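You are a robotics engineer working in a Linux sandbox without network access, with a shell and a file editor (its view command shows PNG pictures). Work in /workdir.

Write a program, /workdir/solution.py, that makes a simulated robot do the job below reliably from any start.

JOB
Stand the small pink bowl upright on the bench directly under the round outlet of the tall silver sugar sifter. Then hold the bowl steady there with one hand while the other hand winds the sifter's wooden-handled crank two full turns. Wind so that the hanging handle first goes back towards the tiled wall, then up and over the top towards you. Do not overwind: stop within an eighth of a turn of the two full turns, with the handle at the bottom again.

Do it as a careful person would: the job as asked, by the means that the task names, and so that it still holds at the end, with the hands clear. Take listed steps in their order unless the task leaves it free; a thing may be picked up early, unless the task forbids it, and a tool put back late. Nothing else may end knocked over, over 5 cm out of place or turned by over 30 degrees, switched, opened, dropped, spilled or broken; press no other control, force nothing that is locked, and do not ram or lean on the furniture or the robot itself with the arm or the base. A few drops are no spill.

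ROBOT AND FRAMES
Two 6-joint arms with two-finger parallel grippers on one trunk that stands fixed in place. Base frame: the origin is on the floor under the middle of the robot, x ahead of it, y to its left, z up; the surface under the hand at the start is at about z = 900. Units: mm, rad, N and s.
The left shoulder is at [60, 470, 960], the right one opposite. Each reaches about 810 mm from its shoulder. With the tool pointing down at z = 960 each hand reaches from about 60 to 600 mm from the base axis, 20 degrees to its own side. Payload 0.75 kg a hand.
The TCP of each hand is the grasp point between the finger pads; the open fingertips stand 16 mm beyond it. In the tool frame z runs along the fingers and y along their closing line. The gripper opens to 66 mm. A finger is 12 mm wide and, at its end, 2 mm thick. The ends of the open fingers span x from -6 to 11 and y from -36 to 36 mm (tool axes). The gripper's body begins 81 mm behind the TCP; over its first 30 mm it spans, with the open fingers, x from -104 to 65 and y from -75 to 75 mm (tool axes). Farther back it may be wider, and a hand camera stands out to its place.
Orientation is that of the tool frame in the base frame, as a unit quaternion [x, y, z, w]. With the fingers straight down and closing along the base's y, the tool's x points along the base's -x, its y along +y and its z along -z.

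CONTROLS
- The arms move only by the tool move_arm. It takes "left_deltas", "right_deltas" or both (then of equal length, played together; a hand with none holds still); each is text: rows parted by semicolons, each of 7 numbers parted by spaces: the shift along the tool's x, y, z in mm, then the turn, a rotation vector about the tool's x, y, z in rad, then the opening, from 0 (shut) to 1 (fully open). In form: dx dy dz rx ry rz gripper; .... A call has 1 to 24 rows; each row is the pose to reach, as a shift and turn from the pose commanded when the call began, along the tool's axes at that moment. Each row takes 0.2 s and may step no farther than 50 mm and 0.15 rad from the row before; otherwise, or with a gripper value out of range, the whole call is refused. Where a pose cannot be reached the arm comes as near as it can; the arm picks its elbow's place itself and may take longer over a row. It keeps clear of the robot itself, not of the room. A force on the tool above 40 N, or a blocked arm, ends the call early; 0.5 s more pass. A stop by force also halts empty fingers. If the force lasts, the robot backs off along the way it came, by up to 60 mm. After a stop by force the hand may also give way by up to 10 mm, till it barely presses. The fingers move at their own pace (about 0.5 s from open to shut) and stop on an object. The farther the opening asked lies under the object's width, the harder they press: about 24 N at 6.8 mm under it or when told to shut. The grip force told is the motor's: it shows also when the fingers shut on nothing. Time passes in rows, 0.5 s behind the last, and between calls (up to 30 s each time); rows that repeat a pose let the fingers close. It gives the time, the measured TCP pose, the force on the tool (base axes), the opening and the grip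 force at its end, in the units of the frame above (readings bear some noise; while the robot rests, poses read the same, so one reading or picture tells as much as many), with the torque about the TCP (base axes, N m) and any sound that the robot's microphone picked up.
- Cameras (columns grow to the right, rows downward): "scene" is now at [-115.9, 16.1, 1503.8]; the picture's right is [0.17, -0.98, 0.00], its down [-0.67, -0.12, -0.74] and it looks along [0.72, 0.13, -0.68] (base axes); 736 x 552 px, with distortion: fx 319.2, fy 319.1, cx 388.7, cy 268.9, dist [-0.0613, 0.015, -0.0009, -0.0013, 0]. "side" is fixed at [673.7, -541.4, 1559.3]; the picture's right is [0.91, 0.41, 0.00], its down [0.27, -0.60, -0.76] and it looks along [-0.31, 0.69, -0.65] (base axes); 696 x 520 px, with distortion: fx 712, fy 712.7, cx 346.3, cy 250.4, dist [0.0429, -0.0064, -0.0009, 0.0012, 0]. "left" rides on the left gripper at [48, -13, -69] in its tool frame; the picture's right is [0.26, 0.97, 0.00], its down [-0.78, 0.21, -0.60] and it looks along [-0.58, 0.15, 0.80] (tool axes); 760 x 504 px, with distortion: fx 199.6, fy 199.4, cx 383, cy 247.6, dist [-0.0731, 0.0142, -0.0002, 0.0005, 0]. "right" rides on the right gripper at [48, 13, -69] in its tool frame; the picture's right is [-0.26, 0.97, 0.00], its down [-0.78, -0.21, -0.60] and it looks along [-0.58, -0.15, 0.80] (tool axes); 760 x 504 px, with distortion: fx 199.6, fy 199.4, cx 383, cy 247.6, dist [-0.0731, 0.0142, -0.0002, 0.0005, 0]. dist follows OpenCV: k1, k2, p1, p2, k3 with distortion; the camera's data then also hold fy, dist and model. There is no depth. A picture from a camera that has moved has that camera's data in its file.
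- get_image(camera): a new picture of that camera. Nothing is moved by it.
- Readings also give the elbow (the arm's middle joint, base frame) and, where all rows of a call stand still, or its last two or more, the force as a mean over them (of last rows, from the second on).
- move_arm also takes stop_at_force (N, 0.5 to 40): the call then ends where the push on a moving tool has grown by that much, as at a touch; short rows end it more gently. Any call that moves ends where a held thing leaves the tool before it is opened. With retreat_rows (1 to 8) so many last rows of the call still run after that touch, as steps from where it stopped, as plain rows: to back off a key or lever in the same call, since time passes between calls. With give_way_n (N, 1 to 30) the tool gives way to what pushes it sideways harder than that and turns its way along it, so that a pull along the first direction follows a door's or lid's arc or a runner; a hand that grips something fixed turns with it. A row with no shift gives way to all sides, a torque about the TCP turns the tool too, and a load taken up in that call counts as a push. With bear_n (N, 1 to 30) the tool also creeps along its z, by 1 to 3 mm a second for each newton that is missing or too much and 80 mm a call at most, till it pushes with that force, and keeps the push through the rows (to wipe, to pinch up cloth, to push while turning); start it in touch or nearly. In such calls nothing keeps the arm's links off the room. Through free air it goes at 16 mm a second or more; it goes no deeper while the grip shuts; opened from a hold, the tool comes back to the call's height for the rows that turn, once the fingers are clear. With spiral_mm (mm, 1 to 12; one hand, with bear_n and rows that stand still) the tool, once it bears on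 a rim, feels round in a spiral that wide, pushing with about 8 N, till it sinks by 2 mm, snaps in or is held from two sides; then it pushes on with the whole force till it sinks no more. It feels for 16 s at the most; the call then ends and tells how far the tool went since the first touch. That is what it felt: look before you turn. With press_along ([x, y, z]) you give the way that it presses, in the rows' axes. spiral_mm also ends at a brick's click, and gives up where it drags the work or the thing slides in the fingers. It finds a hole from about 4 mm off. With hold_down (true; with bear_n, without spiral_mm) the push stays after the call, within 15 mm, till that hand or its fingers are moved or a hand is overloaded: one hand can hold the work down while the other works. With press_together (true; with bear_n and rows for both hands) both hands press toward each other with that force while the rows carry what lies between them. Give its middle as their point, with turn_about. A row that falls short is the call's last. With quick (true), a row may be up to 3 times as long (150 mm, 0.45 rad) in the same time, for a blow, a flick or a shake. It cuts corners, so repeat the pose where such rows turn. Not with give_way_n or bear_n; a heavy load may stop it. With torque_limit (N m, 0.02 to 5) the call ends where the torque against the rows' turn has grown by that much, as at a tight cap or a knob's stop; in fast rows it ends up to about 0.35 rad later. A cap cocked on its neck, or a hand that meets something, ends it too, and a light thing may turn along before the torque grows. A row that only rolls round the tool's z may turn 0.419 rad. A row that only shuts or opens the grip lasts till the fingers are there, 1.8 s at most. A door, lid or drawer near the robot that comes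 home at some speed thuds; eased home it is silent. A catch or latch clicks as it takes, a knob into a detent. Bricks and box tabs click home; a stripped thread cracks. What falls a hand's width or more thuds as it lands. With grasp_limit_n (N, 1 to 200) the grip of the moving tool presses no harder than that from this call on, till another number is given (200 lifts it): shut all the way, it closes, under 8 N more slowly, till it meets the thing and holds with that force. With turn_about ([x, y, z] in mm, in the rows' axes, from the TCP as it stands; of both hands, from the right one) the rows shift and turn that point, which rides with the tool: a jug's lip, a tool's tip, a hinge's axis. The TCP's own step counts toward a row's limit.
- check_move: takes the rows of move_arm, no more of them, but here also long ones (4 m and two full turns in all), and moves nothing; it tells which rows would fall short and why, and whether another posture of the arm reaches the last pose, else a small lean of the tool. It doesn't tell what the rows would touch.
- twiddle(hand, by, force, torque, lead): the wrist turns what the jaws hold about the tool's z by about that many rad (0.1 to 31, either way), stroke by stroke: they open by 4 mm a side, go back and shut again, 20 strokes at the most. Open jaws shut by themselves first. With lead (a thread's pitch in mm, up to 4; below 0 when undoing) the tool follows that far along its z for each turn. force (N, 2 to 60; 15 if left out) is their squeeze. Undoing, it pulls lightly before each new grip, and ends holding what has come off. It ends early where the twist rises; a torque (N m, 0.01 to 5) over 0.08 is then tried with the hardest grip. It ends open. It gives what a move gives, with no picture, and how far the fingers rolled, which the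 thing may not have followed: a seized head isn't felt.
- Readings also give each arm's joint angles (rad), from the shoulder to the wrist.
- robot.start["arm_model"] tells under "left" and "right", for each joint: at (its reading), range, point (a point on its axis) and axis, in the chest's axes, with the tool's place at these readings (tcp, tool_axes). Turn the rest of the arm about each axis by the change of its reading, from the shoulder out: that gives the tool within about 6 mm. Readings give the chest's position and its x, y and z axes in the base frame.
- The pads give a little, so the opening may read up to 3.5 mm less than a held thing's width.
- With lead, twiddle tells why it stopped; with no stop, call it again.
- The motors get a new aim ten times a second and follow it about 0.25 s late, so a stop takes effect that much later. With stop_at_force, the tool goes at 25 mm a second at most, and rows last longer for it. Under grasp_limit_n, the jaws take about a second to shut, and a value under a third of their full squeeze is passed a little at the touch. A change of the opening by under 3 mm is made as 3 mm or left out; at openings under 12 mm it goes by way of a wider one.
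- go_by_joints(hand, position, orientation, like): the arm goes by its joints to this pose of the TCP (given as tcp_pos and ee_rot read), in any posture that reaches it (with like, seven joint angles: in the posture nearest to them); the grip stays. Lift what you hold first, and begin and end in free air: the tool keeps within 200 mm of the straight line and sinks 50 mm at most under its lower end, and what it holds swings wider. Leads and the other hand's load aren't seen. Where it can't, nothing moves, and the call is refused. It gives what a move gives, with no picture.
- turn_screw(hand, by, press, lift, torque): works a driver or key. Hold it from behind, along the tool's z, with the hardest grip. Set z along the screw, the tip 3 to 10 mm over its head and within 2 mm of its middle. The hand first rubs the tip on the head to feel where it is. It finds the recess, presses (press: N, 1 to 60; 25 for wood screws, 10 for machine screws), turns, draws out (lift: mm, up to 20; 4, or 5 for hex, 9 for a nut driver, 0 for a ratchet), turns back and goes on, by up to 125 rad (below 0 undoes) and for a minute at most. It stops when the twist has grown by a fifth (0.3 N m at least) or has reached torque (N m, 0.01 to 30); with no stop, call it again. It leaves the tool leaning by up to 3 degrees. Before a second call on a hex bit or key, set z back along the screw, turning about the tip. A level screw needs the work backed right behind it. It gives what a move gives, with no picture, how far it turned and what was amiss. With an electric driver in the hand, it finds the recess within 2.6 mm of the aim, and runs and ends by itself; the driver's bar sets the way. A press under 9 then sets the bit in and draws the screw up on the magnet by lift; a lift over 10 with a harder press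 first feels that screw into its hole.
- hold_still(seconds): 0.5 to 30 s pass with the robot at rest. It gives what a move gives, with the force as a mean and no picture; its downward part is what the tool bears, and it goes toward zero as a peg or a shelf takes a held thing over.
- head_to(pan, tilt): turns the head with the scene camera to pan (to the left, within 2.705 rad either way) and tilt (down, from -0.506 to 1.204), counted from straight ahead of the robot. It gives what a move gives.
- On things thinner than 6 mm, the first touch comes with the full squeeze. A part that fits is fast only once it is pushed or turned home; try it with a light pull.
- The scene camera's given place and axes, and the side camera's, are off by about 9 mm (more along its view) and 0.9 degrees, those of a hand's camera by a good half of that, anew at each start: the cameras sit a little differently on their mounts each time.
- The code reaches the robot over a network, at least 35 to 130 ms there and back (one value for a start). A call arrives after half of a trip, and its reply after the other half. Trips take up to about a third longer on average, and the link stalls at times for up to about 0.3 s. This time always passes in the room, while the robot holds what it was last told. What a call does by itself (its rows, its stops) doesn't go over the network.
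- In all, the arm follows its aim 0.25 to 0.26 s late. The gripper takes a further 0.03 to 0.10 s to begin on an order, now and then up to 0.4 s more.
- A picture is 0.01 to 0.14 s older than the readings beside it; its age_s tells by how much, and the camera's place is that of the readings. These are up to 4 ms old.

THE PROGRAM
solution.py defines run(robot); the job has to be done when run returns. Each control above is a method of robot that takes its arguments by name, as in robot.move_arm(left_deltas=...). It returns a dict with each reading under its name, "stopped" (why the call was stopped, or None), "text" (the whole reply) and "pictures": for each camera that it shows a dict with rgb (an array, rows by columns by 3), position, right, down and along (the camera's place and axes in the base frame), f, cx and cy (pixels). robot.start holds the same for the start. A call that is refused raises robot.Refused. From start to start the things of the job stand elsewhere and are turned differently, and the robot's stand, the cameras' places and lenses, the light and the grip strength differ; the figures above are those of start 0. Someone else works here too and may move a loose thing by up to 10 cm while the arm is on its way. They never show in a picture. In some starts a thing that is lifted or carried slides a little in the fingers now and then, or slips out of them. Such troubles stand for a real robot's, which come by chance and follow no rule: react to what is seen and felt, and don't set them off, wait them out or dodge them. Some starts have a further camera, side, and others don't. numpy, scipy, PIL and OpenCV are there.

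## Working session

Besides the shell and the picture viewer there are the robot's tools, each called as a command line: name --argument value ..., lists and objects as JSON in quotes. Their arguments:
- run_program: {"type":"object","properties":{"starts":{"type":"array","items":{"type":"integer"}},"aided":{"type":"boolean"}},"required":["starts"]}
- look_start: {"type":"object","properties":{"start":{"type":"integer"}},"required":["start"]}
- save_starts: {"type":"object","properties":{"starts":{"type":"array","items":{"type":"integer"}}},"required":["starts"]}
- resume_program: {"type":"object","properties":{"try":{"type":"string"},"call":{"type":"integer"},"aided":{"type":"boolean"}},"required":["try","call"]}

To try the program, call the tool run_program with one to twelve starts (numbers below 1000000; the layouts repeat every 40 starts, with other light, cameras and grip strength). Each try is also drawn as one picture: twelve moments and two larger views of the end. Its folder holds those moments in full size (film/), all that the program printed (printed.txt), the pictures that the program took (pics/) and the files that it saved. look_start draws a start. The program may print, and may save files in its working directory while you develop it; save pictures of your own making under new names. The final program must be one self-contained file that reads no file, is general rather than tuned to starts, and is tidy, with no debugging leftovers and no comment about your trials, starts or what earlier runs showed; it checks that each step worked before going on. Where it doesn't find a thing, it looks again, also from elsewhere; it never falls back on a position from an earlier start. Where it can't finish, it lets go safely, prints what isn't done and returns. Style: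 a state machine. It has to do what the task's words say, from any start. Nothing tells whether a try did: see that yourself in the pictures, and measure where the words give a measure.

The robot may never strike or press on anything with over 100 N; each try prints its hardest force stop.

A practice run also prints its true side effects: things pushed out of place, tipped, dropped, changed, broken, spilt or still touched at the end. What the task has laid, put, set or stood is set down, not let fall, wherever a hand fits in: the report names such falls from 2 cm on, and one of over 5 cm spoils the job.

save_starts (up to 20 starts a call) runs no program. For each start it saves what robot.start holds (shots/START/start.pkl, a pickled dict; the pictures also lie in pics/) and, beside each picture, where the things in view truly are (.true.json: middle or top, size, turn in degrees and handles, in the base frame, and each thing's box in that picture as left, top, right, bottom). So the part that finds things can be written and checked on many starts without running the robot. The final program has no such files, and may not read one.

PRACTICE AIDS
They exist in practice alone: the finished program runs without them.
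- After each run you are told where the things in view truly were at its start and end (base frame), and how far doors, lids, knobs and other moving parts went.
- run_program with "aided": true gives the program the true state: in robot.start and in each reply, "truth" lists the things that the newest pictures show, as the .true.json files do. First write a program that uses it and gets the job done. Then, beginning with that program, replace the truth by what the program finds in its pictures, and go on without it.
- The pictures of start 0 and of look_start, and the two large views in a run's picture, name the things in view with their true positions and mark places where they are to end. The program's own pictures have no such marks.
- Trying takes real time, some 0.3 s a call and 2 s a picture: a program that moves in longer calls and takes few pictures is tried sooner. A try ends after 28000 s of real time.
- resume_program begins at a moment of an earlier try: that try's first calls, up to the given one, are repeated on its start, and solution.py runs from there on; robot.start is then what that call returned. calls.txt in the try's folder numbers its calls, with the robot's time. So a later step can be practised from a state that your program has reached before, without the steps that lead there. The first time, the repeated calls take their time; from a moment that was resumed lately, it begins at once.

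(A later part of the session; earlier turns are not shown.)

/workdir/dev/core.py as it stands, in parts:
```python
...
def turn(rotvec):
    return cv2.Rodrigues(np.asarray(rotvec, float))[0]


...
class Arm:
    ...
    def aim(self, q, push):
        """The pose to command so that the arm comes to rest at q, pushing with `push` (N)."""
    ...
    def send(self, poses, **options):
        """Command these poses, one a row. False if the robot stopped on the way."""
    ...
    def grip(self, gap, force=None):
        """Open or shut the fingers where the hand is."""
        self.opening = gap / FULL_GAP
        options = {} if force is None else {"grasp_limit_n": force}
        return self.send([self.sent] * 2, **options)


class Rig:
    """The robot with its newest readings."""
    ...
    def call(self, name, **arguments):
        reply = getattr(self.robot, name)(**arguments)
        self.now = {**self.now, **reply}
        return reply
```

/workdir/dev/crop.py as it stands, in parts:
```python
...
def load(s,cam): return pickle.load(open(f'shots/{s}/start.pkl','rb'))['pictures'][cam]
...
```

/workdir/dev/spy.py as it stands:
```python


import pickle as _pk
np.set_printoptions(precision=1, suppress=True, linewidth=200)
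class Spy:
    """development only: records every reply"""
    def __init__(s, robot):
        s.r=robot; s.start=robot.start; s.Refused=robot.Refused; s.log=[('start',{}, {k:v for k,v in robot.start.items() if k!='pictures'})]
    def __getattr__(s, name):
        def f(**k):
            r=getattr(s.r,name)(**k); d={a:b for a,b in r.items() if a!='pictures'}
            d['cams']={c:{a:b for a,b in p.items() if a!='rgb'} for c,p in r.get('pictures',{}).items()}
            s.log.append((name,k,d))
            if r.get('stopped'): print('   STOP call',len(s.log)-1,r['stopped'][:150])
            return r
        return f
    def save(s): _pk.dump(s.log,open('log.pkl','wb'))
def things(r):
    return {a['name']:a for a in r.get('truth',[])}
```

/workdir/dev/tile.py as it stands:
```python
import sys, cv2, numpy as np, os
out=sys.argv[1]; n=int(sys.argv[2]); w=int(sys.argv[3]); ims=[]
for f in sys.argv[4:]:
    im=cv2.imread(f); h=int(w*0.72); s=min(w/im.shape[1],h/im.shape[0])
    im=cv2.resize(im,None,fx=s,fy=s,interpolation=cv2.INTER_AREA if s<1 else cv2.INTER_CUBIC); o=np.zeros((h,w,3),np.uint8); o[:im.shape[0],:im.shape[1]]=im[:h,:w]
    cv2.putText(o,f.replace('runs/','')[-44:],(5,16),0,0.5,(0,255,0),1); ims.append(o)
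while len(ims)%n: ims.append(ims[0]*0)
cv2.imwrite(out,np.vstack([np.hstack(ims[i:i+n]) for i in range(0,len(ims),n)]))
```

```bash
cd /workdir && cat > dev/lg.py <<'E'
import pickle,sys,numpy as np
np.set_printoptions(precision=1,suppress=True,linewidth=200)
log=pickle.load(open(sys.argv[1]+'/log.pkl','rb'))
for i in map(int,sys.argv[2:]):
    n,k,d=log[i]; print('----',i,n,k); print(d.get('text','')[:1500])
E
python dev/lg.py runs/008_start5 50 52 53 96; tail -30 runs/008_start5/printed.txt | cut -c1-400; ls runs/008_start5
```

```text
---- 50 move_arm {'right_deltas': '-1.8744 5.8952 2.3919 -0.0133 -0.0012 -0.0013 0.0000; -3.6772 32.8200 2.7803 -0.0554 -0.0027 -0.0108 0.0000; -5.4800 59.7448 3.1687 -0.0976 -0.0043 -0.0203 0.0000; 0.3997 72.8437 2.9139 -0.1077 0.0045 -0.0306 0.0000'}
time_s: 49.0
left_tcp_pos: [607.8, 56.7, 945.6]
left_ee_rot: [0.906, -0.171, 0.363, 0.131]
left_force: [6.0, -4.0, 9.0]
left_ft_torque: [0.12, 0.4, 0.04]
left_finger_gap: 8.9
left_gripper_force: 22.3
left_joint angles: [0.677, 0.757, 0.0, 0.984, -0.18, 0.62, -2.735]
left_elbow: [254.9, 313.9, 1137.0]
right_tcp_pos: [684.1, -88.2, 1103.2]
right_ee_rot: [0.27, 0.574, 0.647, 0.424]
right_force: [24.0, 12.4, -22.1]
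right_ft_torque: [0.26, -0.47, -0.17]
right_finger_gap: 20.4
right_gripper_force: 21.8
right_joint angles: [0.548, 0.738, 0.0, 1.094, -0.01, -0.459, 1.44]
right_elbow: [270.0, -341.9, 1141.7]
right joints allow a turn about the tool's z of: [1.571, -4.538]
chest position: [0.3, -0.0, 960.0]
chest axes: [[1.0, 0.0, -0.0003], [0.0, 1.0, 0.0], [0.0003, 0.0, 1.0]]
head pan, tilt: [0.08, 0.648]
---- 52 move_arm {'right_deltas': '-1.9717 5.4041 2.0343 -0.0119 -0.0019 0.0032 0.0000; 1.9127 12.3185 -1.0687 -0.0207 0.0031 -0.0081 0.0000; 6.0506 24.4252 -3.8098 -0.0358 0.0067 -0.0191 0.0000'}
time_s: 50.4
left_tcp_pos: [607.7, 56.6, 945.7]
left_ee_rot: [0.906, -0.171, 0.365, 0.128]
left_force: [7.4, -5.9, 3.1]
left_ft_torque: [0.04, 0.14, 0.01]
left_finger_gap: 8.9
left_gripper_force: 21.8
left_joint angles: [0.677, 0.757, 0.0, 0.984, -0.187, 0.62, -2.73]
left_elbow: [254.1, 314.0, 1136.9]
right_tcp_pos: [684.3, -88.0, 1107.8]
right_ee_rot: [0.267, 0.57, 0.649, 0.427]
right_force: [-3.1, -0.9, -2.1]
right_ft_torque: [0.29, -0.39, -0.22]
right_finger_gap: 20.2
right_gripper_force: 22.2
right_joint angles: [0.548, 0.738, 0.0, 1.086, -0.007, -0.464, 1.433]
right_elbow: [270.0, -341.9, 1141.7]
right joints allow a turn about the tool's z of: [1.571, -4.538]
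chest position: [0.3, 0.1, 960.0]
chest axes: [[1.0, 0.0, -0.0002], [0.0, 1.0, -0.0002], [0.0002, 0.0002, 1.0]]
head pan, tilt: [0.08, 0.648]
stops so far: 1, the hardest at 40 N
stopped in row 3 (right hand): the force on the tool passed its limit at 40 N (the readings are from after the stop); the commanded pose is now the measured one
---- 53 move_arm {'right_deltas': '-1.9851 43.1976 -1.4231 -0.0669 -0.0025 0.0040 0.0000; -3.9702 86.3952 -2.8462 -0.1338 -0.0049 0.0079 0.0000; -5.9553 129.5928 -4.2694 -0.2008 -0.0074 0.0119 0.0000; -0.4714 134.7621 -8.9352 -0.2075 -0.0016 0.0006 0.0000; 5.1162 144.4169 -14.0736 -0.2194 0.0029 -0.0104 0.0000'}
time_s: 51.6
left_tcp_pos: [607.8, 56.7, 945.8]
left_ee_rot: [0.906, -0.17, 0.365, 0.129]
left_force: [5.7, -3.5, 1.3]
left_ft_torque: [-0.06, 0.03, 0.02]
left_finger_gap: 8.9
left_gripper_force: 22.0
left_joint angles: [0.677, 0.757, 0.0, 0.984, -0.188, 0.62, -2.728]
left_elbow: [254.1, 314.0, 1136.9]
right_tcp_pos: [684.4, -88.1, 1111.5]
right_ee_rot: [0.264, 0.567, 0.652, 0.429]
right_force: [5.9, 3.4, 1.3]
right_ft_torque: [-0.03, -0.23, -0.11]
right_finger_gap: 20.2
right_gripper_force: 21.9
right_joint angles: [0.548, 0.738, 0.0, 1.08, -0.014, -0.468, 1.438]
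right_elbow: [270.0, -341.9, 1141.7]
right joints allow a turn about the tool's z of: [1.571, -4.363]
chest position: [0.2, 0.2, 960.0]
chest axes: [[1.0, 0.0, -0.0002], [0.0, 1.0, -0.0002], [0.0002, 0.0002, 1.0]]
head pan, tilt: [0.08, 0.648]
stops so far: 2, the hardest at 40 N
stopped in row 4 (right hand): the force on the tool passed its limit at 40 N (the readings are from after the stop); the commanded pose is now the measured one
---- 96 move_arm {'right_deltas': '-3.8363 24.0514 -0.0484 -0.0381 -0.0060 -0.0001 0.0000'}
time_s: 92.0
left_tcp_pos: [607.5, 56.3, 946.1]
left_ee_rot: [0.906, -0.171, 0.365, 0.129]
left_force: [3.3, -3.0, -0.2]
left_ft_torque: [-0.09, -0.09, -0.02]
left_finger_gap: 8.8
left_gripper_force: 21.8
left_joint angles: [0.679, 0.757, 0.0, 0.984, -0.188, 0.618, -2.726]
left_elbow: [253.9, 313.0, 1137.1]
right_tcp_pos: [681.1, -90.7, 1116.0]
right_ee_rot: [0.258, 0.561, 0.654, 0.438]
right_force: [14.8, 9.8, 2.5]
right_ft_torque: [0.25, -0.48, -0.3]
right_finger_gap: 20.7
right_gripper_force: 22.3
right_joint angles: [0.548, 0.726, 0.0, 1.101, -0.005, -0.497, 1.417]
right_elbow: [268.1, -343.0, 1145.2]
right joints allow a turn about the tool's z of: [1.571, -4.363]
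chest position: [0.6, 0.5, 959.9]
chest axes: [[1.0, 0.0, -0.0008], [0.0, 1.0, -0.0006], [0.0008, 0.0006, 1.0]]
head pan, tilt: [0.08, 0.648]
stops so far: 37, the hardest at 40 N
stopped in row 1 (right hand): the force on the tool passed its limit at 40 N (the readings are from after the stop); the commanded pose is now the measured one
   STOP call 82 stopped in row 3 (right hand): the force on the tool passed its limit at 40 N (the readings are from after the stop); the commanded pose is now the me
wind to 132 got 102 F 15.0 ct 3.8 rho -0.2 dy -5.3 force [13.1, 7.5, 1.6] 20.7 [ 54.6  72.8 110.   -1.2 -49.7 142.4]
   STOP call 83 stopped in row 3 (right hand): the force on the tool passed its limit at 40 N (the readings are from after the stop); the commanded pose is now the me
wind to 132 got 102 F 15.0 ct 3.8 rho -0.2 dy -5.3 force [14.5, 8.7, 2.3] 20.7 [ 54.6  72.8 110.   -1.2 -49.7 142.4]
   STOP call 84 stopped in row 3 (right hand): the force on the tool passed its limit at 40 N (the readings are from after the stop); the commanded pose is now the me
wind to 132 got 102 F 15.0 ct 3.8 rho -0.1 dy -5.3 force [13.8, 8.3, 2.0] 20.7 [ 54.8  72.8 110.   -0.7 -49.6 141.9]
   STOP call 85 stopped in row 3 (right hand): the force on the tool passed its limit at 40 N (the readings are from after the stop); the commanded pose is now the me
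wind to 132 got 102 F 15.0 ct 3.8 rho -0.0 dy -5.3 force [13.7, 8.4, 1.5] 20.7 [ 54.8  72.8 110.   -0.9 -49.7 142.1]
   STOP call 86 stopped in row 3 (right hand): the force on the tool passed its limit at 40 N (the readings are from after the stop); the commanded pose is now the me
wind to 132 got 102 F 15.0 ct 3.8 rho -0.0 dy -5.2 force [12.9, 8.6, 0.5] 20.7 [ 54.8  72.8 110.   -0.5 -49.6 141.7]
   STOP call 87 stopped in row 3 (right hand): the force on the tool passed its limit at 40 N (the readings are from after the stop); the commanded pose is now the me
wind to 132 got 102 F 15.0 ct 3.8 rho 0.1 dy -5.2 force [13.1, 7.3, 1.0] 20.7 [ 54.8  72.8 110.   -0.5 -49.6 141.5]
   STOP call 88 stopped in row 3 (right hand): the force on the tool passed its limit at 40 N (the readings are from after the stop); the commanded pose is now the me
wind to 132 got 102 F 15.0 ct 3.8 rho 0.0 dy -5.2 force [12.6, 8.3, 2.0] 20.7 [ 54.8  72.8 110.   -0.3 -49.6 141.5]
   STOP call 89 stopped in row 3 (right hand): the force on the tool passed its limit at 40 N (the readings are from after the stop); the commanded pose is now the me
wind to 132 got 102 F 15.0 ct 3.8 rho 0.0 dy -5.2 force [12.6, 8.1, 0.4] 20.7 [ 54.8  72.8 110.   -0.3 -49.6 141.5]
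   STOP call 90 stopped in row 3 (right hand): the force on the tool passed its limit at 40 N (the readings are from after the stop); the commanded pose is now the me
wind to 132 got 102 F 15.0 ct 3.8 rho 0.0 dy -5.2 force [12.0, 7.4, 0.9] 20.7 [ 54.8  72.8 110.   -0.3 -49.4 141.5]
   STOP call 91 stopped in row 3 (right hand): the force on the tool passed its limit at 40 N (the readings are from after the stop); the commanded pose is now the me
wind to 132 got 102 F 15.0 ct 3.8 rho 0.0 dy -5.3 force [12.0, 7.1, 0.7] 20.7 [ 54.8  72.8 110.   -0.7 -49.4 141.9]
   STOP call 92 stopped in row 3 (right hand): the force on the tool passed its limit at 40 N (the readings are from after the stop); the commanded pose is now the me
wind to 132 got 102 F 15.0 ct 3.8 rho -0.3 dy -5.6 force [13.7, 10.0, 2.8] 20.7 [ 54.8  72.6 110.1  -0.5 -49.7 141.7]
pic 93 right  bowl [599.0, 17.0, 934.0] 19 crank 98.4 L [607.5  56.3 946.1] 8.8 R [ 681.1  -90.7 1116.1] 20.7
pic 94 left  bowl [599.0, 17.0, 934.0] 19 crank 98.4 L [607.5  56.3 946.1] 8.8 R [ 681.1  -90.7 1116.1] 20.7
pic 95 scene  bowl [599.0, 17.0, 934.0] 19 crank 98.4 L [607.5  56.3 946.1] 8.8 R [ 681.1  -90.7 1116.1] 20.7
   STOP call 96 stopped in row 1 (right hand): the force on the tool passed its limit at 40 N (the readings are from after the stop); the commanded pose is now the me
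pic 99 right  bowl [598.0, 17.0, 934.0] 19 crank 98.8 L [607.5  56.2 946.1] 8.8 R [ 604.8 -137.8 1112.8] 55.7
pic 101 left  bowl [601.0, 16.0, 933.0] 14 crank 98.8 L [607.9  55.8 945.2] 35.8 R [ 604.3 -138.3 1112. ] 55.7
pic 104 left  bowl [607.0, 12.0, 928.0] 0 crank 98.8 L [ 489.   108.3 1007.4] 35.8 R [ 604.3 -138.3 1112. ] 55.7
pic 105 scene  bowl [607.0, 12.0, 928.0] 0 crank 98.8 L [ 489.   108.3 1007.4] 35.8 R [ 604.3 -138.3 1112. ] 55.7
calls.txt
film
film.png
log.pkl
pics
printed.txt
solution.py
```

View /workdir/runs/008_start5/film.png

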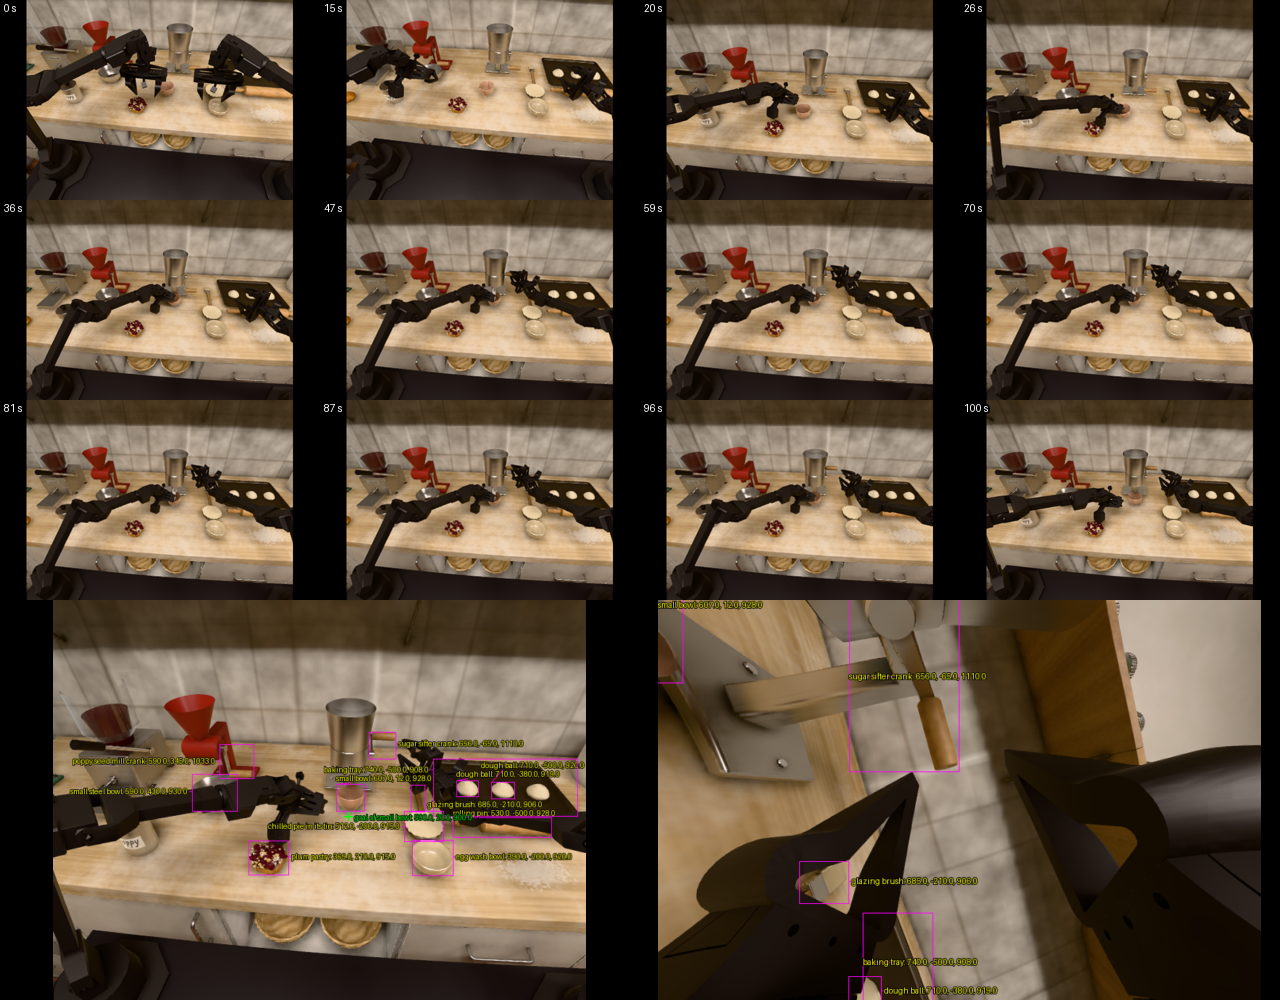

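```bash
cd /workdir && ls runs runs/008_start5/pics | tr '\n' ' '; for r in runs/00[3-7]*; do echo; echo == $r; grep -c . $r/printed.txt; grep -i -E "wind|crank" $r/printed.txt | head -30 | cut -c1-220; done
```

```text
runs: 003_start5 004_start5 005_start12 005_start24 005_start37 005_start52 006_start12 006_start24 006_start37 007_start5 008_start5  runs/008_start5/pics: 000_left.json 000_left.png 000_right.json 000_right.png 000_scene.json 000_scene.png 000_side.json 000_side.png 009_scene.json 009_scene.png 010_left.json 010_left.png 011_right.json 011_right.png 013_left.json 013_left.png 014_scene.json 014_scene.png 016_left.json 016_left.png 022_left.json 022_left.png 023_side.json 023_side.png 025_left.json 025_left.png 026_side.json 026_side.png 028_left.json 028_left.png 032_left.json 032_left.png 033_side.json 033_side.png 035_left.json 035_left.png 036_side.json 036_side.png 038_left.json 038_left.png 039_side.json 039_side.png 040_scene.json 040_scene.png 041_right.json 041_right.png 043_right.json 043_right.png 045_right.json 045_right.png 048_right.json 048_right.png 050_right.json 050_right.png 053_right.json 053_right.png 057_right.json 057_right.png 060_right.json 060_right.png 064_right.json 064_right.png 067_right.json 067_right.png 071_right.json 071_right.png 074_right.json 074_right.png 106_right.json 106_right.png 107_left.json 107_left.png 108_scene.json 108_scene.png 112_right.json 112_right.png 115_left.json 115_left.png 118_left.json 118_left.png 119_scene.json 119_scene.png 
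== runs/003_start5
85
[{'name': 'small bowl', 'centre': [491.0, 74.0, 928.0], 'size': [84.0, 84.0, 56.0], 'yaw': -132.0, 'tilt': 0, 'foot_top_z': [900.0, 956.0]}, {'name': 'sugar sifter stand', 'top': [590.0, 20.0, 900.0], 'size': [140.0, 140
{'name': 'sugar sifter crank', 'centre': [590.0, -65.0, 1033.0], 'handles': [[590.0, -78.0, 1015.0]], 'moves': 'turns', 'axis': [0.0, -1.0, 0.0], 'pivot': [590.0, -33.0, 1100.0], 'now': 0.0, 'shut_open': [0.0, 360.0]}
{'name': 'sugar sifter crank', 'centre': [590.0, -65.0, 1033.0], 'handles': [[590.0, -78.0, 1015.0]], 'moves': 'turns', 'axis': [0.0, -1.0, 0.0], 'pivot': [590.0, -33.0, 1100.0], 'now': -0.2, 'shut_open': [0.0, 360.0]}
{'name': 'sugar sifter crank', 'centre': [605.0, -65.0, 1035.0], 'handles': [[609.0, -78.0, 1017.0]], 'moves': 'turns', 'axis': [0.0, -1.0, 0.0], 'pivot': [590.0, -33.0, 1100.0], 'now': 13.1, 'shut_open': [0.0, 360.0]}
{'name': 'sugar sifter crank', 'centre': [628.0, -65.0, 1045.0], 'handles': [[639.0, -78.0, 1030.0]], 'moves': 'turns', 'axis': [0.0, -1.0, 0.0], 'pivot': [590.0, -33.0, 1100.0], 'now': 35.1, 'shut_open': [0.0, 360.0]}
{'name': 'sugar sifter crank', 'centre': [650.0, -65.0, 1070.0], 'handles': [[666.0, -78.0, 1062.0]], 'moves': 'turns', 'axis': [0.0, -1.0, 0.0], 'pivot': [590.0, -33.0, 1100.0], 'now': 63.3, 'shut_open': [0.0, 360.0]}
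{'name': 'sugar sifter crank', 'centre': [650.0, -65.0, 1070.0], 'handles': [[666.0, -78.0, 1062.0]], 'moves': 'turns', 'axis': [0.0, -1.0, 0.0], 'pivot': [590.0, -33.0, 1100.0], 'now': 63.3, 'shut_open': [0.0, 360.0]}
{'name': 'sugar sifter crank', 'centre': [650.0, -65.0, 1070.0], 'handles': [[666.0, -78.0, 1062.0]], 'moves': 'turns', 'axis': [0.0, -1.0, 0.0], 'pivot': [590.0, -33.0, 1100.0], 'now': 63.3, 'shut_open': [0.0, 360.0]}

== runs/004_start5
174
{'name': 'sugar sifter crank', 'centre': [590.0, -65.0, 1033.0], 'handles': [[590.0, -78.0, 1015.0]], 'moves': 'turns', 'axis': [0.0, -1.0, 0.0], 'pivot': [590.0, -33.0, 1100.0], 'now': 0.0, 'shut_open': [0.0, 360.0]}
{'name': 'sugar sifter crank', 'centre': [590.0, -65.0, 1033.0], 'handles': [[590.0, -78.0, 1015.0]], 'moves': 'turns', 'axis': [0.0, -1.0, 0.0], 'pivot': [590.0, -33.0, 1100.0], 'now': 0.0, 'shut_open': [0.0, 360.0]}
{'name': 'sugar sifter crank', 'centre': [619.0, -65.0, 1040.0], 'handles': [[626.0, -78.0, 1023.0]], 'moves': 'turns', 'axis': [0.0, -1.0, 0.0], 'pivot': [590.0, -33.0, 1100.0], 'now': 25.4, 'shut_open': [0.0, 360.0]}

== runs/005_start12
16

== runs/005_start24
16

== runs/005_start37
16

== runs/005_start52
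16

== runs/006_start12
18

== runs/006_start24
18

== runs/006_start37
18

== runs/007_start5
22
    print('pic',len(rig.robot.log)-1,c,tag,'bowl',b.get('centre'),b.get('tilt'),'crank',T.get('sugar sifter crank',{}).get('now'),'L',L.position,L.gap,'R',R.position,R.gap)
```

```bash
cd /workdir && P=runs/008_start5/pics; python dev/tile.py /tmp/a.png 3 640 $P/048_right.png $P/050_right.png $P/053_right.png $P/057_right.png $P/060_right.png $P/106_right.png
```

```text
(no output)
```

View /tmp/a.png

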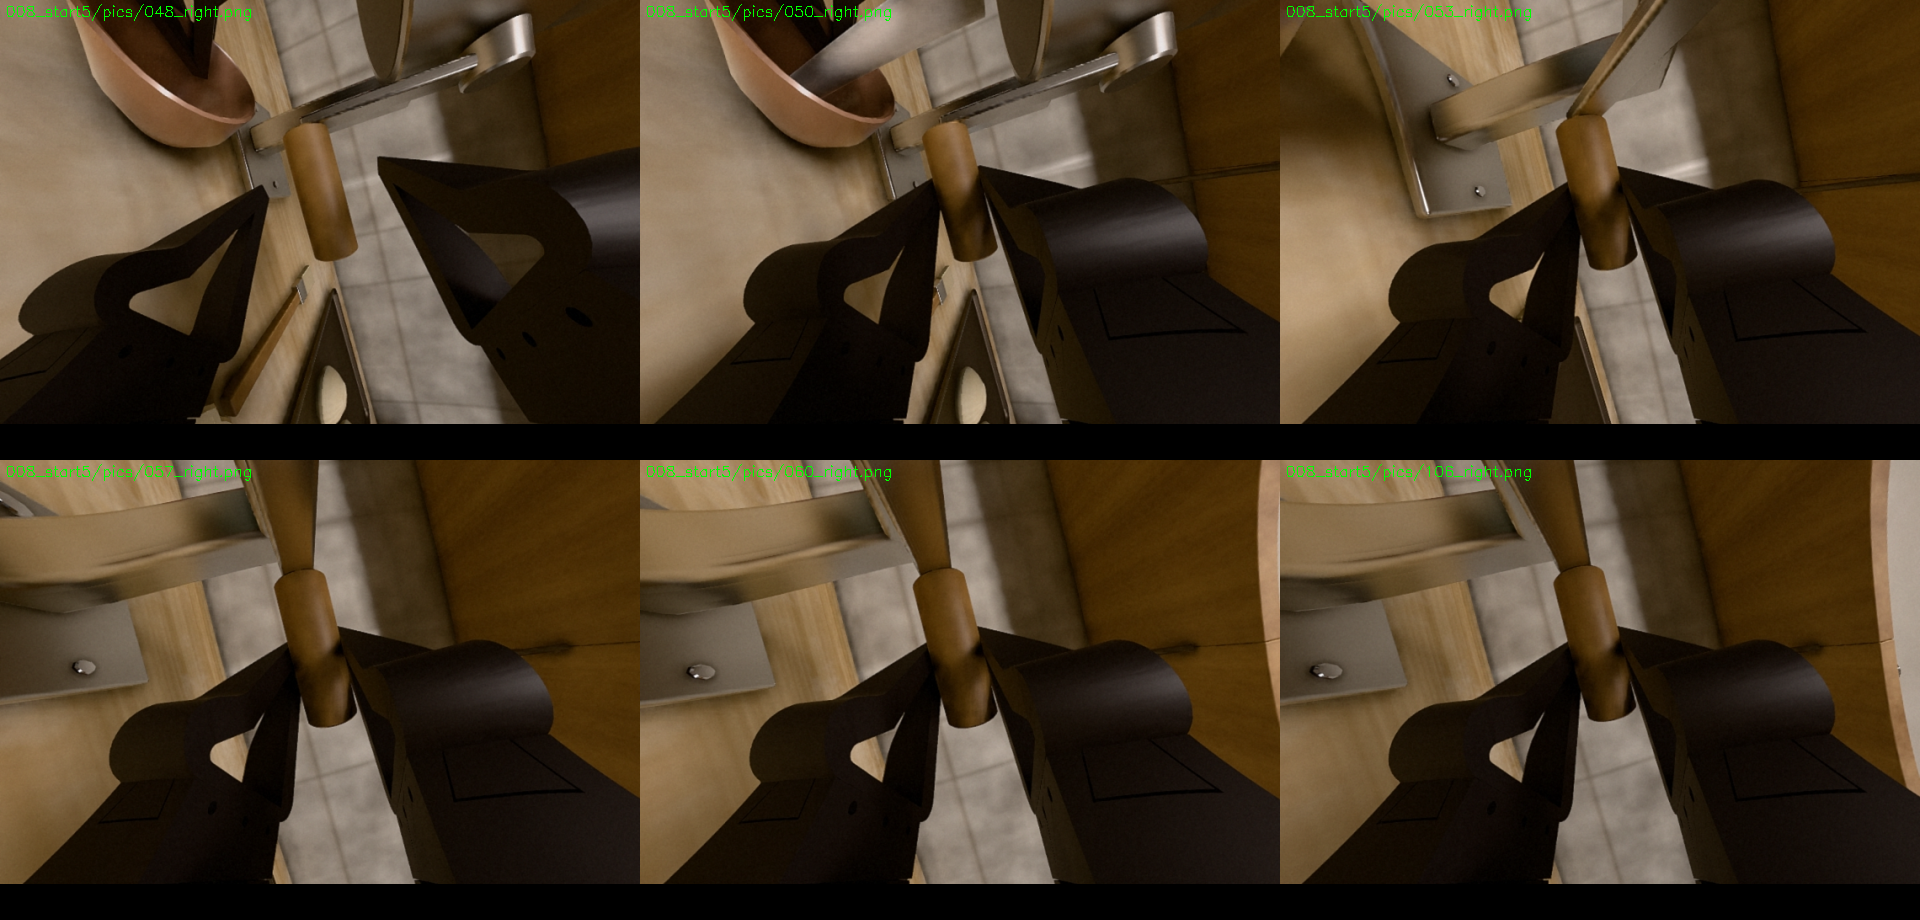

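```bash
cd /workdir && cut -c1-150 runs/008_start5/calls.txt | sed -n 1,60p; python - <<'E'
import cv2
P='/workdir/runs/008_start5/pics/'
ims=[]
for n in ['048','050','053','057','106']:
    im=cv2.imread(P+n+'_right.png')[110:330,310:440]
    im=cv2.resize(im,None,fx=3,fy=3,interpolation=cv2.INTER_CUBIC)
    g=im.astype('float32')+4; b=cv2.GaussianBlur(g,(0,0),12)
    ims.append((128+500*(g/b-1)).clip(0,255).astype('uint8'))
import numpy as np
cv2.imwrite('/tmp/a.png',np.hstack(ims))
E
```

```text
1 0.8 s go_by_joints
2 1.8 s go_by_joints
3 7.3 s move_arm
4 10.1 s move_arm
5 15.4 s move_arm
6 16.6 s head_to
7 16.7 s get_image
8 16.8 s get_image
9 17.0 s get_image
10 20.0 s move_arm
11 20.1 s get_image
12 20.3 s get_image
13 21.7 s move_arm
14 21.9 s get_image
15 23.5 s move_arm
16 24.4 s move_arm
17 25.2 s move_arm
18 26.0 s move_arm
19 26.1 s get_image
20 26.3 s get_image
21 27.5 s move_arm
22 27.6 s get_image
23 27.8 s get_image
24 29.0 s move_arm
25 29.1 s get_image
26 30.6 s move_arm
27 31.4 s move_arm
28 31.5 s get_image
29 31.6 s get_image
30 33.9 s move_arm
31 34.0 s get_image
32 34.2 s get_image
33 35.4 s move_arm
34 35.5 s get_image
35 35.7 s get_image
36 35.8 s get_image
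37 35.9 s get_image
38 38.4 s move_arm
39 38.5 s get_image
40 39.9 s move_arm
41 40.1 s get_image
42 41.9 s move_arm
43 42.0 s get_image
44 43.3 s move_arm
45 43.4 s get_image
46 44.7 s move_arm
47 46.1 s move_arm
48 46.2 s get_image
49 47.5 s move_arm
50 49.0 s move_arm
51 49.1 s get_image
52 50.4 s move_arm
53 51.6 s move_arm
54 51.7 s get_image
55 52.9 s move_arm
56 54.0 s move_arm
57 54.1 s get_image
58 55.2 s move_arm
59 56.4 s move_arm
60 56.5 s get_image
```

View /tmp/a.png

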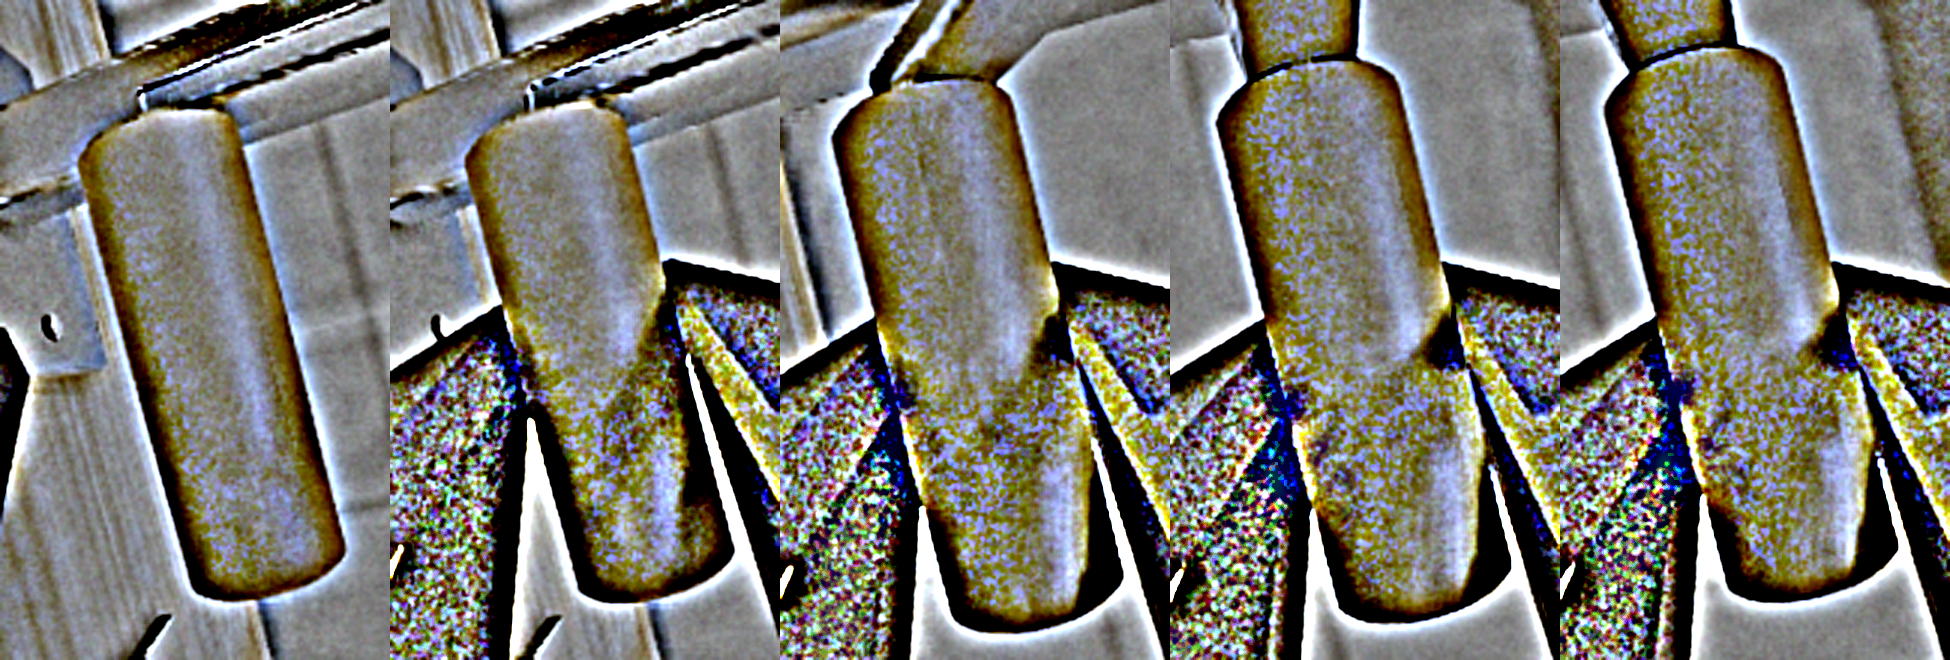

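```bash
cd /workdir && cat >> dev/spy.py <<'E'
def resumed(robot, run, call):
    """development only: a Rig at a moment of an earlier try"""
    log=_pk.load(open('/workdir/runs/%s/log.pkl'%run,'rb'))[:call+1]
    now={}
    for n,k,d in log: now.update(d)
    now.update({k:v for k,v in robot.start.items() if v is not None}); spy=Spy(robot); spy.start=now; spy.log=list(log)
    rig=Rig(spy)
    for arm in (rig.left,rig.right):
        s=arm.side; cur={}
        for n,k,d in log:
            cur.update(d)
            meas=(np.array(cur[s+'_tcp_pos']),Rotation.from_quat(cur[s+'_ee_rot']).as_matrix())
            if n=='start': sent=meas
            elif n=='go_by_joints' and k['hand']==s: sent=(np.array(k['position']),Rotation.from_quat(k['orientation']).as_matrix())
            elif n=='move_arm' and k.get(s+'_deltas'):
                v=np.array(k[s+'_deltas'].split(';')[-1].split(),float); arm.opening=v[6]
                sent=meas if d.get('stopped') else (sent[0]+sent[1]@v[:3],sent[1]@turn(v[3:6]))
        arm.sent=sent
    return spy,rig
E
cat > dev/e5.py <<'E'
def run(robot):
    spy,rig=resumed(robot,'008_start5',51)
    try: job(rig)
    finally: spy.save()
def job(rig):
    R=rig.right; C=np.array([598,-88,1102.])
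    def crank():
        return things(rig.call('get_image',camera='right')).get('sugar sifter crank',{}).get('now')
    def push(F):
        d=R.position-C; a=np.arctan2(d[0],-d[2]); t=np.array([np.cos(a),0,np.sin(a)])
        q=R.angles; R.way*=0; R.send([R.aim(q,F*t)]*3)
        print('F %2d'%F,'th %.1f'%np.degrees(a),R.position,'f',rig.now['right_force'],'tq',rig.now['right_ft_torque'],R.gap,'dq',(R.angles-q)*1000)
    print(R.position,R.sent[0],R.angles*100)
    for F in (0,4,8,12,16,20,24,28): push(F)
    print('crank',crank())
    push(0); R.grip(30)
    for F in (0,4,8,12,14,16,18,20,20,20): push(F)
    print('crank',crank())
E
cat dev/core.py dev/spy.py dev/e5.py > solution.py
```

```text
(no output)
```

resume_program --try "008_start5" --call 51 --aided true

```text
start 5: the program ran to its end; ended at 74 s after 22 calls; force stops 2, the hardest at 40 N; side effects: pink bowl is still touched; sifter crank is still touched; picture: runs/009_start5/film.png
truly, at the start (base frame, mm): small bowl middle [491.0, 74.0, 928.0], turned -132.0 degrees; sugar sifter stand top [590.0, 20.0, 900.0], turned 180.0 degrees; sugar sifter crank middle [590.0, -65.0, 1033.0], turned to 0.0 degrees (shut 0.0, open 360.0); plum pastry middle [369.0, 210.0, 915.0]; egg wash bowl middle [390.0, -200.0, 920.0], turned 180.0 degrees; chilled pie in its tin middle [512.0, -200.0, 915.0], turned 180.0 degrees; poppy seed mill crank middle [590.0, 345.0, 1033.0], turned to 0.0 degrees (shut 0.0, open 360.0)
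truly, at the end (base frame, mm): small bowl middle [599.0, 17.0, 934.0], turned -115.0 degrees; sugar sifter stand top [590.0, 20.0, 900.0], turned 180.0 degrees; sugar sifter crank middle [608.0, -65.0, 1164.0], turned to 164.6 degrees (shut 0.0, open 360.0); chilled pie in its tin middle [512.0, -200.0, 915.0], turned 180.0 degrees; glazing brush middle [685.0, -210.0, 906.0], turned -90.0 degrees; plum pastry middle [369.0, 210.0, 915.0]; poppy seed mill crank middle [590.0, 345.0, 1033.0], turned to 0.0 degrees (shut 0.0, open 360.0); egg wash bowl middle [390.0, -200.0, 920.0], turned 180.0 degrees; small steel bowl middle [590.0, 430.0, 930.0], turned 180.0 degrees; spice jar middle [853.0, -90.0, 1565.0], turned -99.0 degrees; spice jar middle [845.0, 50.0, 1565.0], turned -97.0 degrees; dough ball middle [710.0, -380.0, 919.0]
truly, parts that move: sugar sifter crank turns from 0 (shut) to 360 (open) degrees: 0 at the start, 0 to 164.6 on the way, 164.6 at the end; poppy seed mill crank turns from 0 (shut) to 360 (open) degrees: 0 at the start, 0 to 0 on the way, 0 at the end; nozzle drawer slides from 0 (shut) to 370 (open) mm: 0 at the start, 0 to 0 on the way, 0 at the end
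88.  1106.2] f [3.6, 2.6, -11.7] tq [-0.26, 0.18, -0.13] 20.3 dq [ 0.  0. -4. -2. -4. -7.]
F 12 th 92.8 [ 683.5  -88.7 1114. ] f [13.5, 8.2, -14.2] tq [-0.35, 0.21, -0.13] 20.2 dq [  0.   0.  -7.   2. -22. -16.]
F 16 th 98.0 [ 682.4  -88.9 1124.3] f [25.4, 14.9, -18.5] tq [-0.28, 0.17, -0.15] 20.4 dq [ -1.   0.  -9.  -7. -30.  -2.]
   STOP call 57 stopped in row 3 (right hand): the arm was blocked (hand on something outside); the commanded pose is now the measured one
F 20 th 104.8 [ 679.4  -88.7 1137.8] f [-6.0, -4.2, -3.6] tq [0.09, -0.37, 0.04] 20.1 dq [  1.   0. -12. -12. -42. -10.]
   STOP call 58 stopped in row 3 (right hand): the force on the tool passed its limit at 40 N (the readings are from after the stop); the commanded pose is now the me
F 24 th 113.7 [ 677.3  -89.1 1141.8] f [-2.6, -2.1, 0.8] tq [-0.02, -0.22, -0.14] 20.1 dq [  0.   0.   4.   1. -28. -19.]
   STOP call 59 stopped in row 3 (right hand): the force on the tool passed its limit at 40 N (the readings are from after the stop); the commanded pose is now the me
F 28 th 116.7 [ 675.   -89.6 1146.2] f [-1.7, -0.9, -0.3] tq [-0.03, -0.28, 0.01] 20.1 dq [  0.  -1.   3.  -3. -22. -11.]
crank 119.2
F  0 th 119.9 [ 675.2  -89.6 1146.1] f [11.8, 7.6, -6.6] tq [0.24, -0.35, -0.1] 20.1 dq [ 0. -2.  0.  2.  1.  0.]
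F  0 th 120.9 [ 674.5  -89.8 1149.8] f [8.0, 5.7, -6.7] tq [0.15, -0.43, -0.01] 30.1 dq [ 0. -3.  0.  0.  0.  3.]
F  4 th 122.0 [ 674.2  -90.2 1152. ] f [0.0, 0.0, -11.9] tq [-0.11, 0.26, -0.04] 30.9 dq [-1. -4. -2. -9.  5. 10.]
F  8 th 123.3 [ 673.5  -89.7 1160.3] f [8.2, 3.1, -14.9] tq [-0.08, -0.16, 0.05] 30.9 dq [  1.   0. -15.   0.   0.   2.]
F 12 th 127.7 [ 670.9  -87.4 1171.1] f [18.1, 8.9, -15.1] tq [-0.27, 0.45, -0.05] 30.9 dq [  6.   0. -21.  -2.  -7.   2.]
F 14 th 133.5 [ 666.2  -82.4 1183.8] f [22.4, 10.6, -16.2] tq [-0.29, 0.37, -0.04] 30.9 dq [  8.   0. -25.  -3.  -5.   3.]
F 16 th 140.2 [ 658.9  -75.5 1197.1] f [25.1, 12.8, -16.5] tq [-0.29, 0.35, -0.06] 31.0 dq [ 11.  -2. -21.  -9. -16.  -1.]
F 18 th 147.4 [ 649.7  -66.8 1209.8] f [26.7, 14.7, -17.1] tq [-0.23, 0.37, 0.0] 31.0 dq [ 15.   0. -22. -14. -12.   5.]
F 20 th 154.4 [ 646.6  -64.2 1213.8] f [6.0, -5.7, -26.0] tq [-0.11, -0.16, -0.02] 31.8 dq [ 4.  0. -6. -9. -9.  2.]
F 20 th 156.5 [ 646.3  -64.  1214. ] f [-2.6, -12.1, -31.0] tq [0.5, -0.28, -0.24] 31.8 dq [ 0.  0.  0. -2. -1.  1.]
F 20 th 156.7 [ 646.2  -63.9 1214. ] f [-1.6, -11.9, -31.3] tq [0.48, -0.3, -0.33] 31.8 dq [ 0.  0.  0. -1.  0.  0.]
crank 164.6
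```

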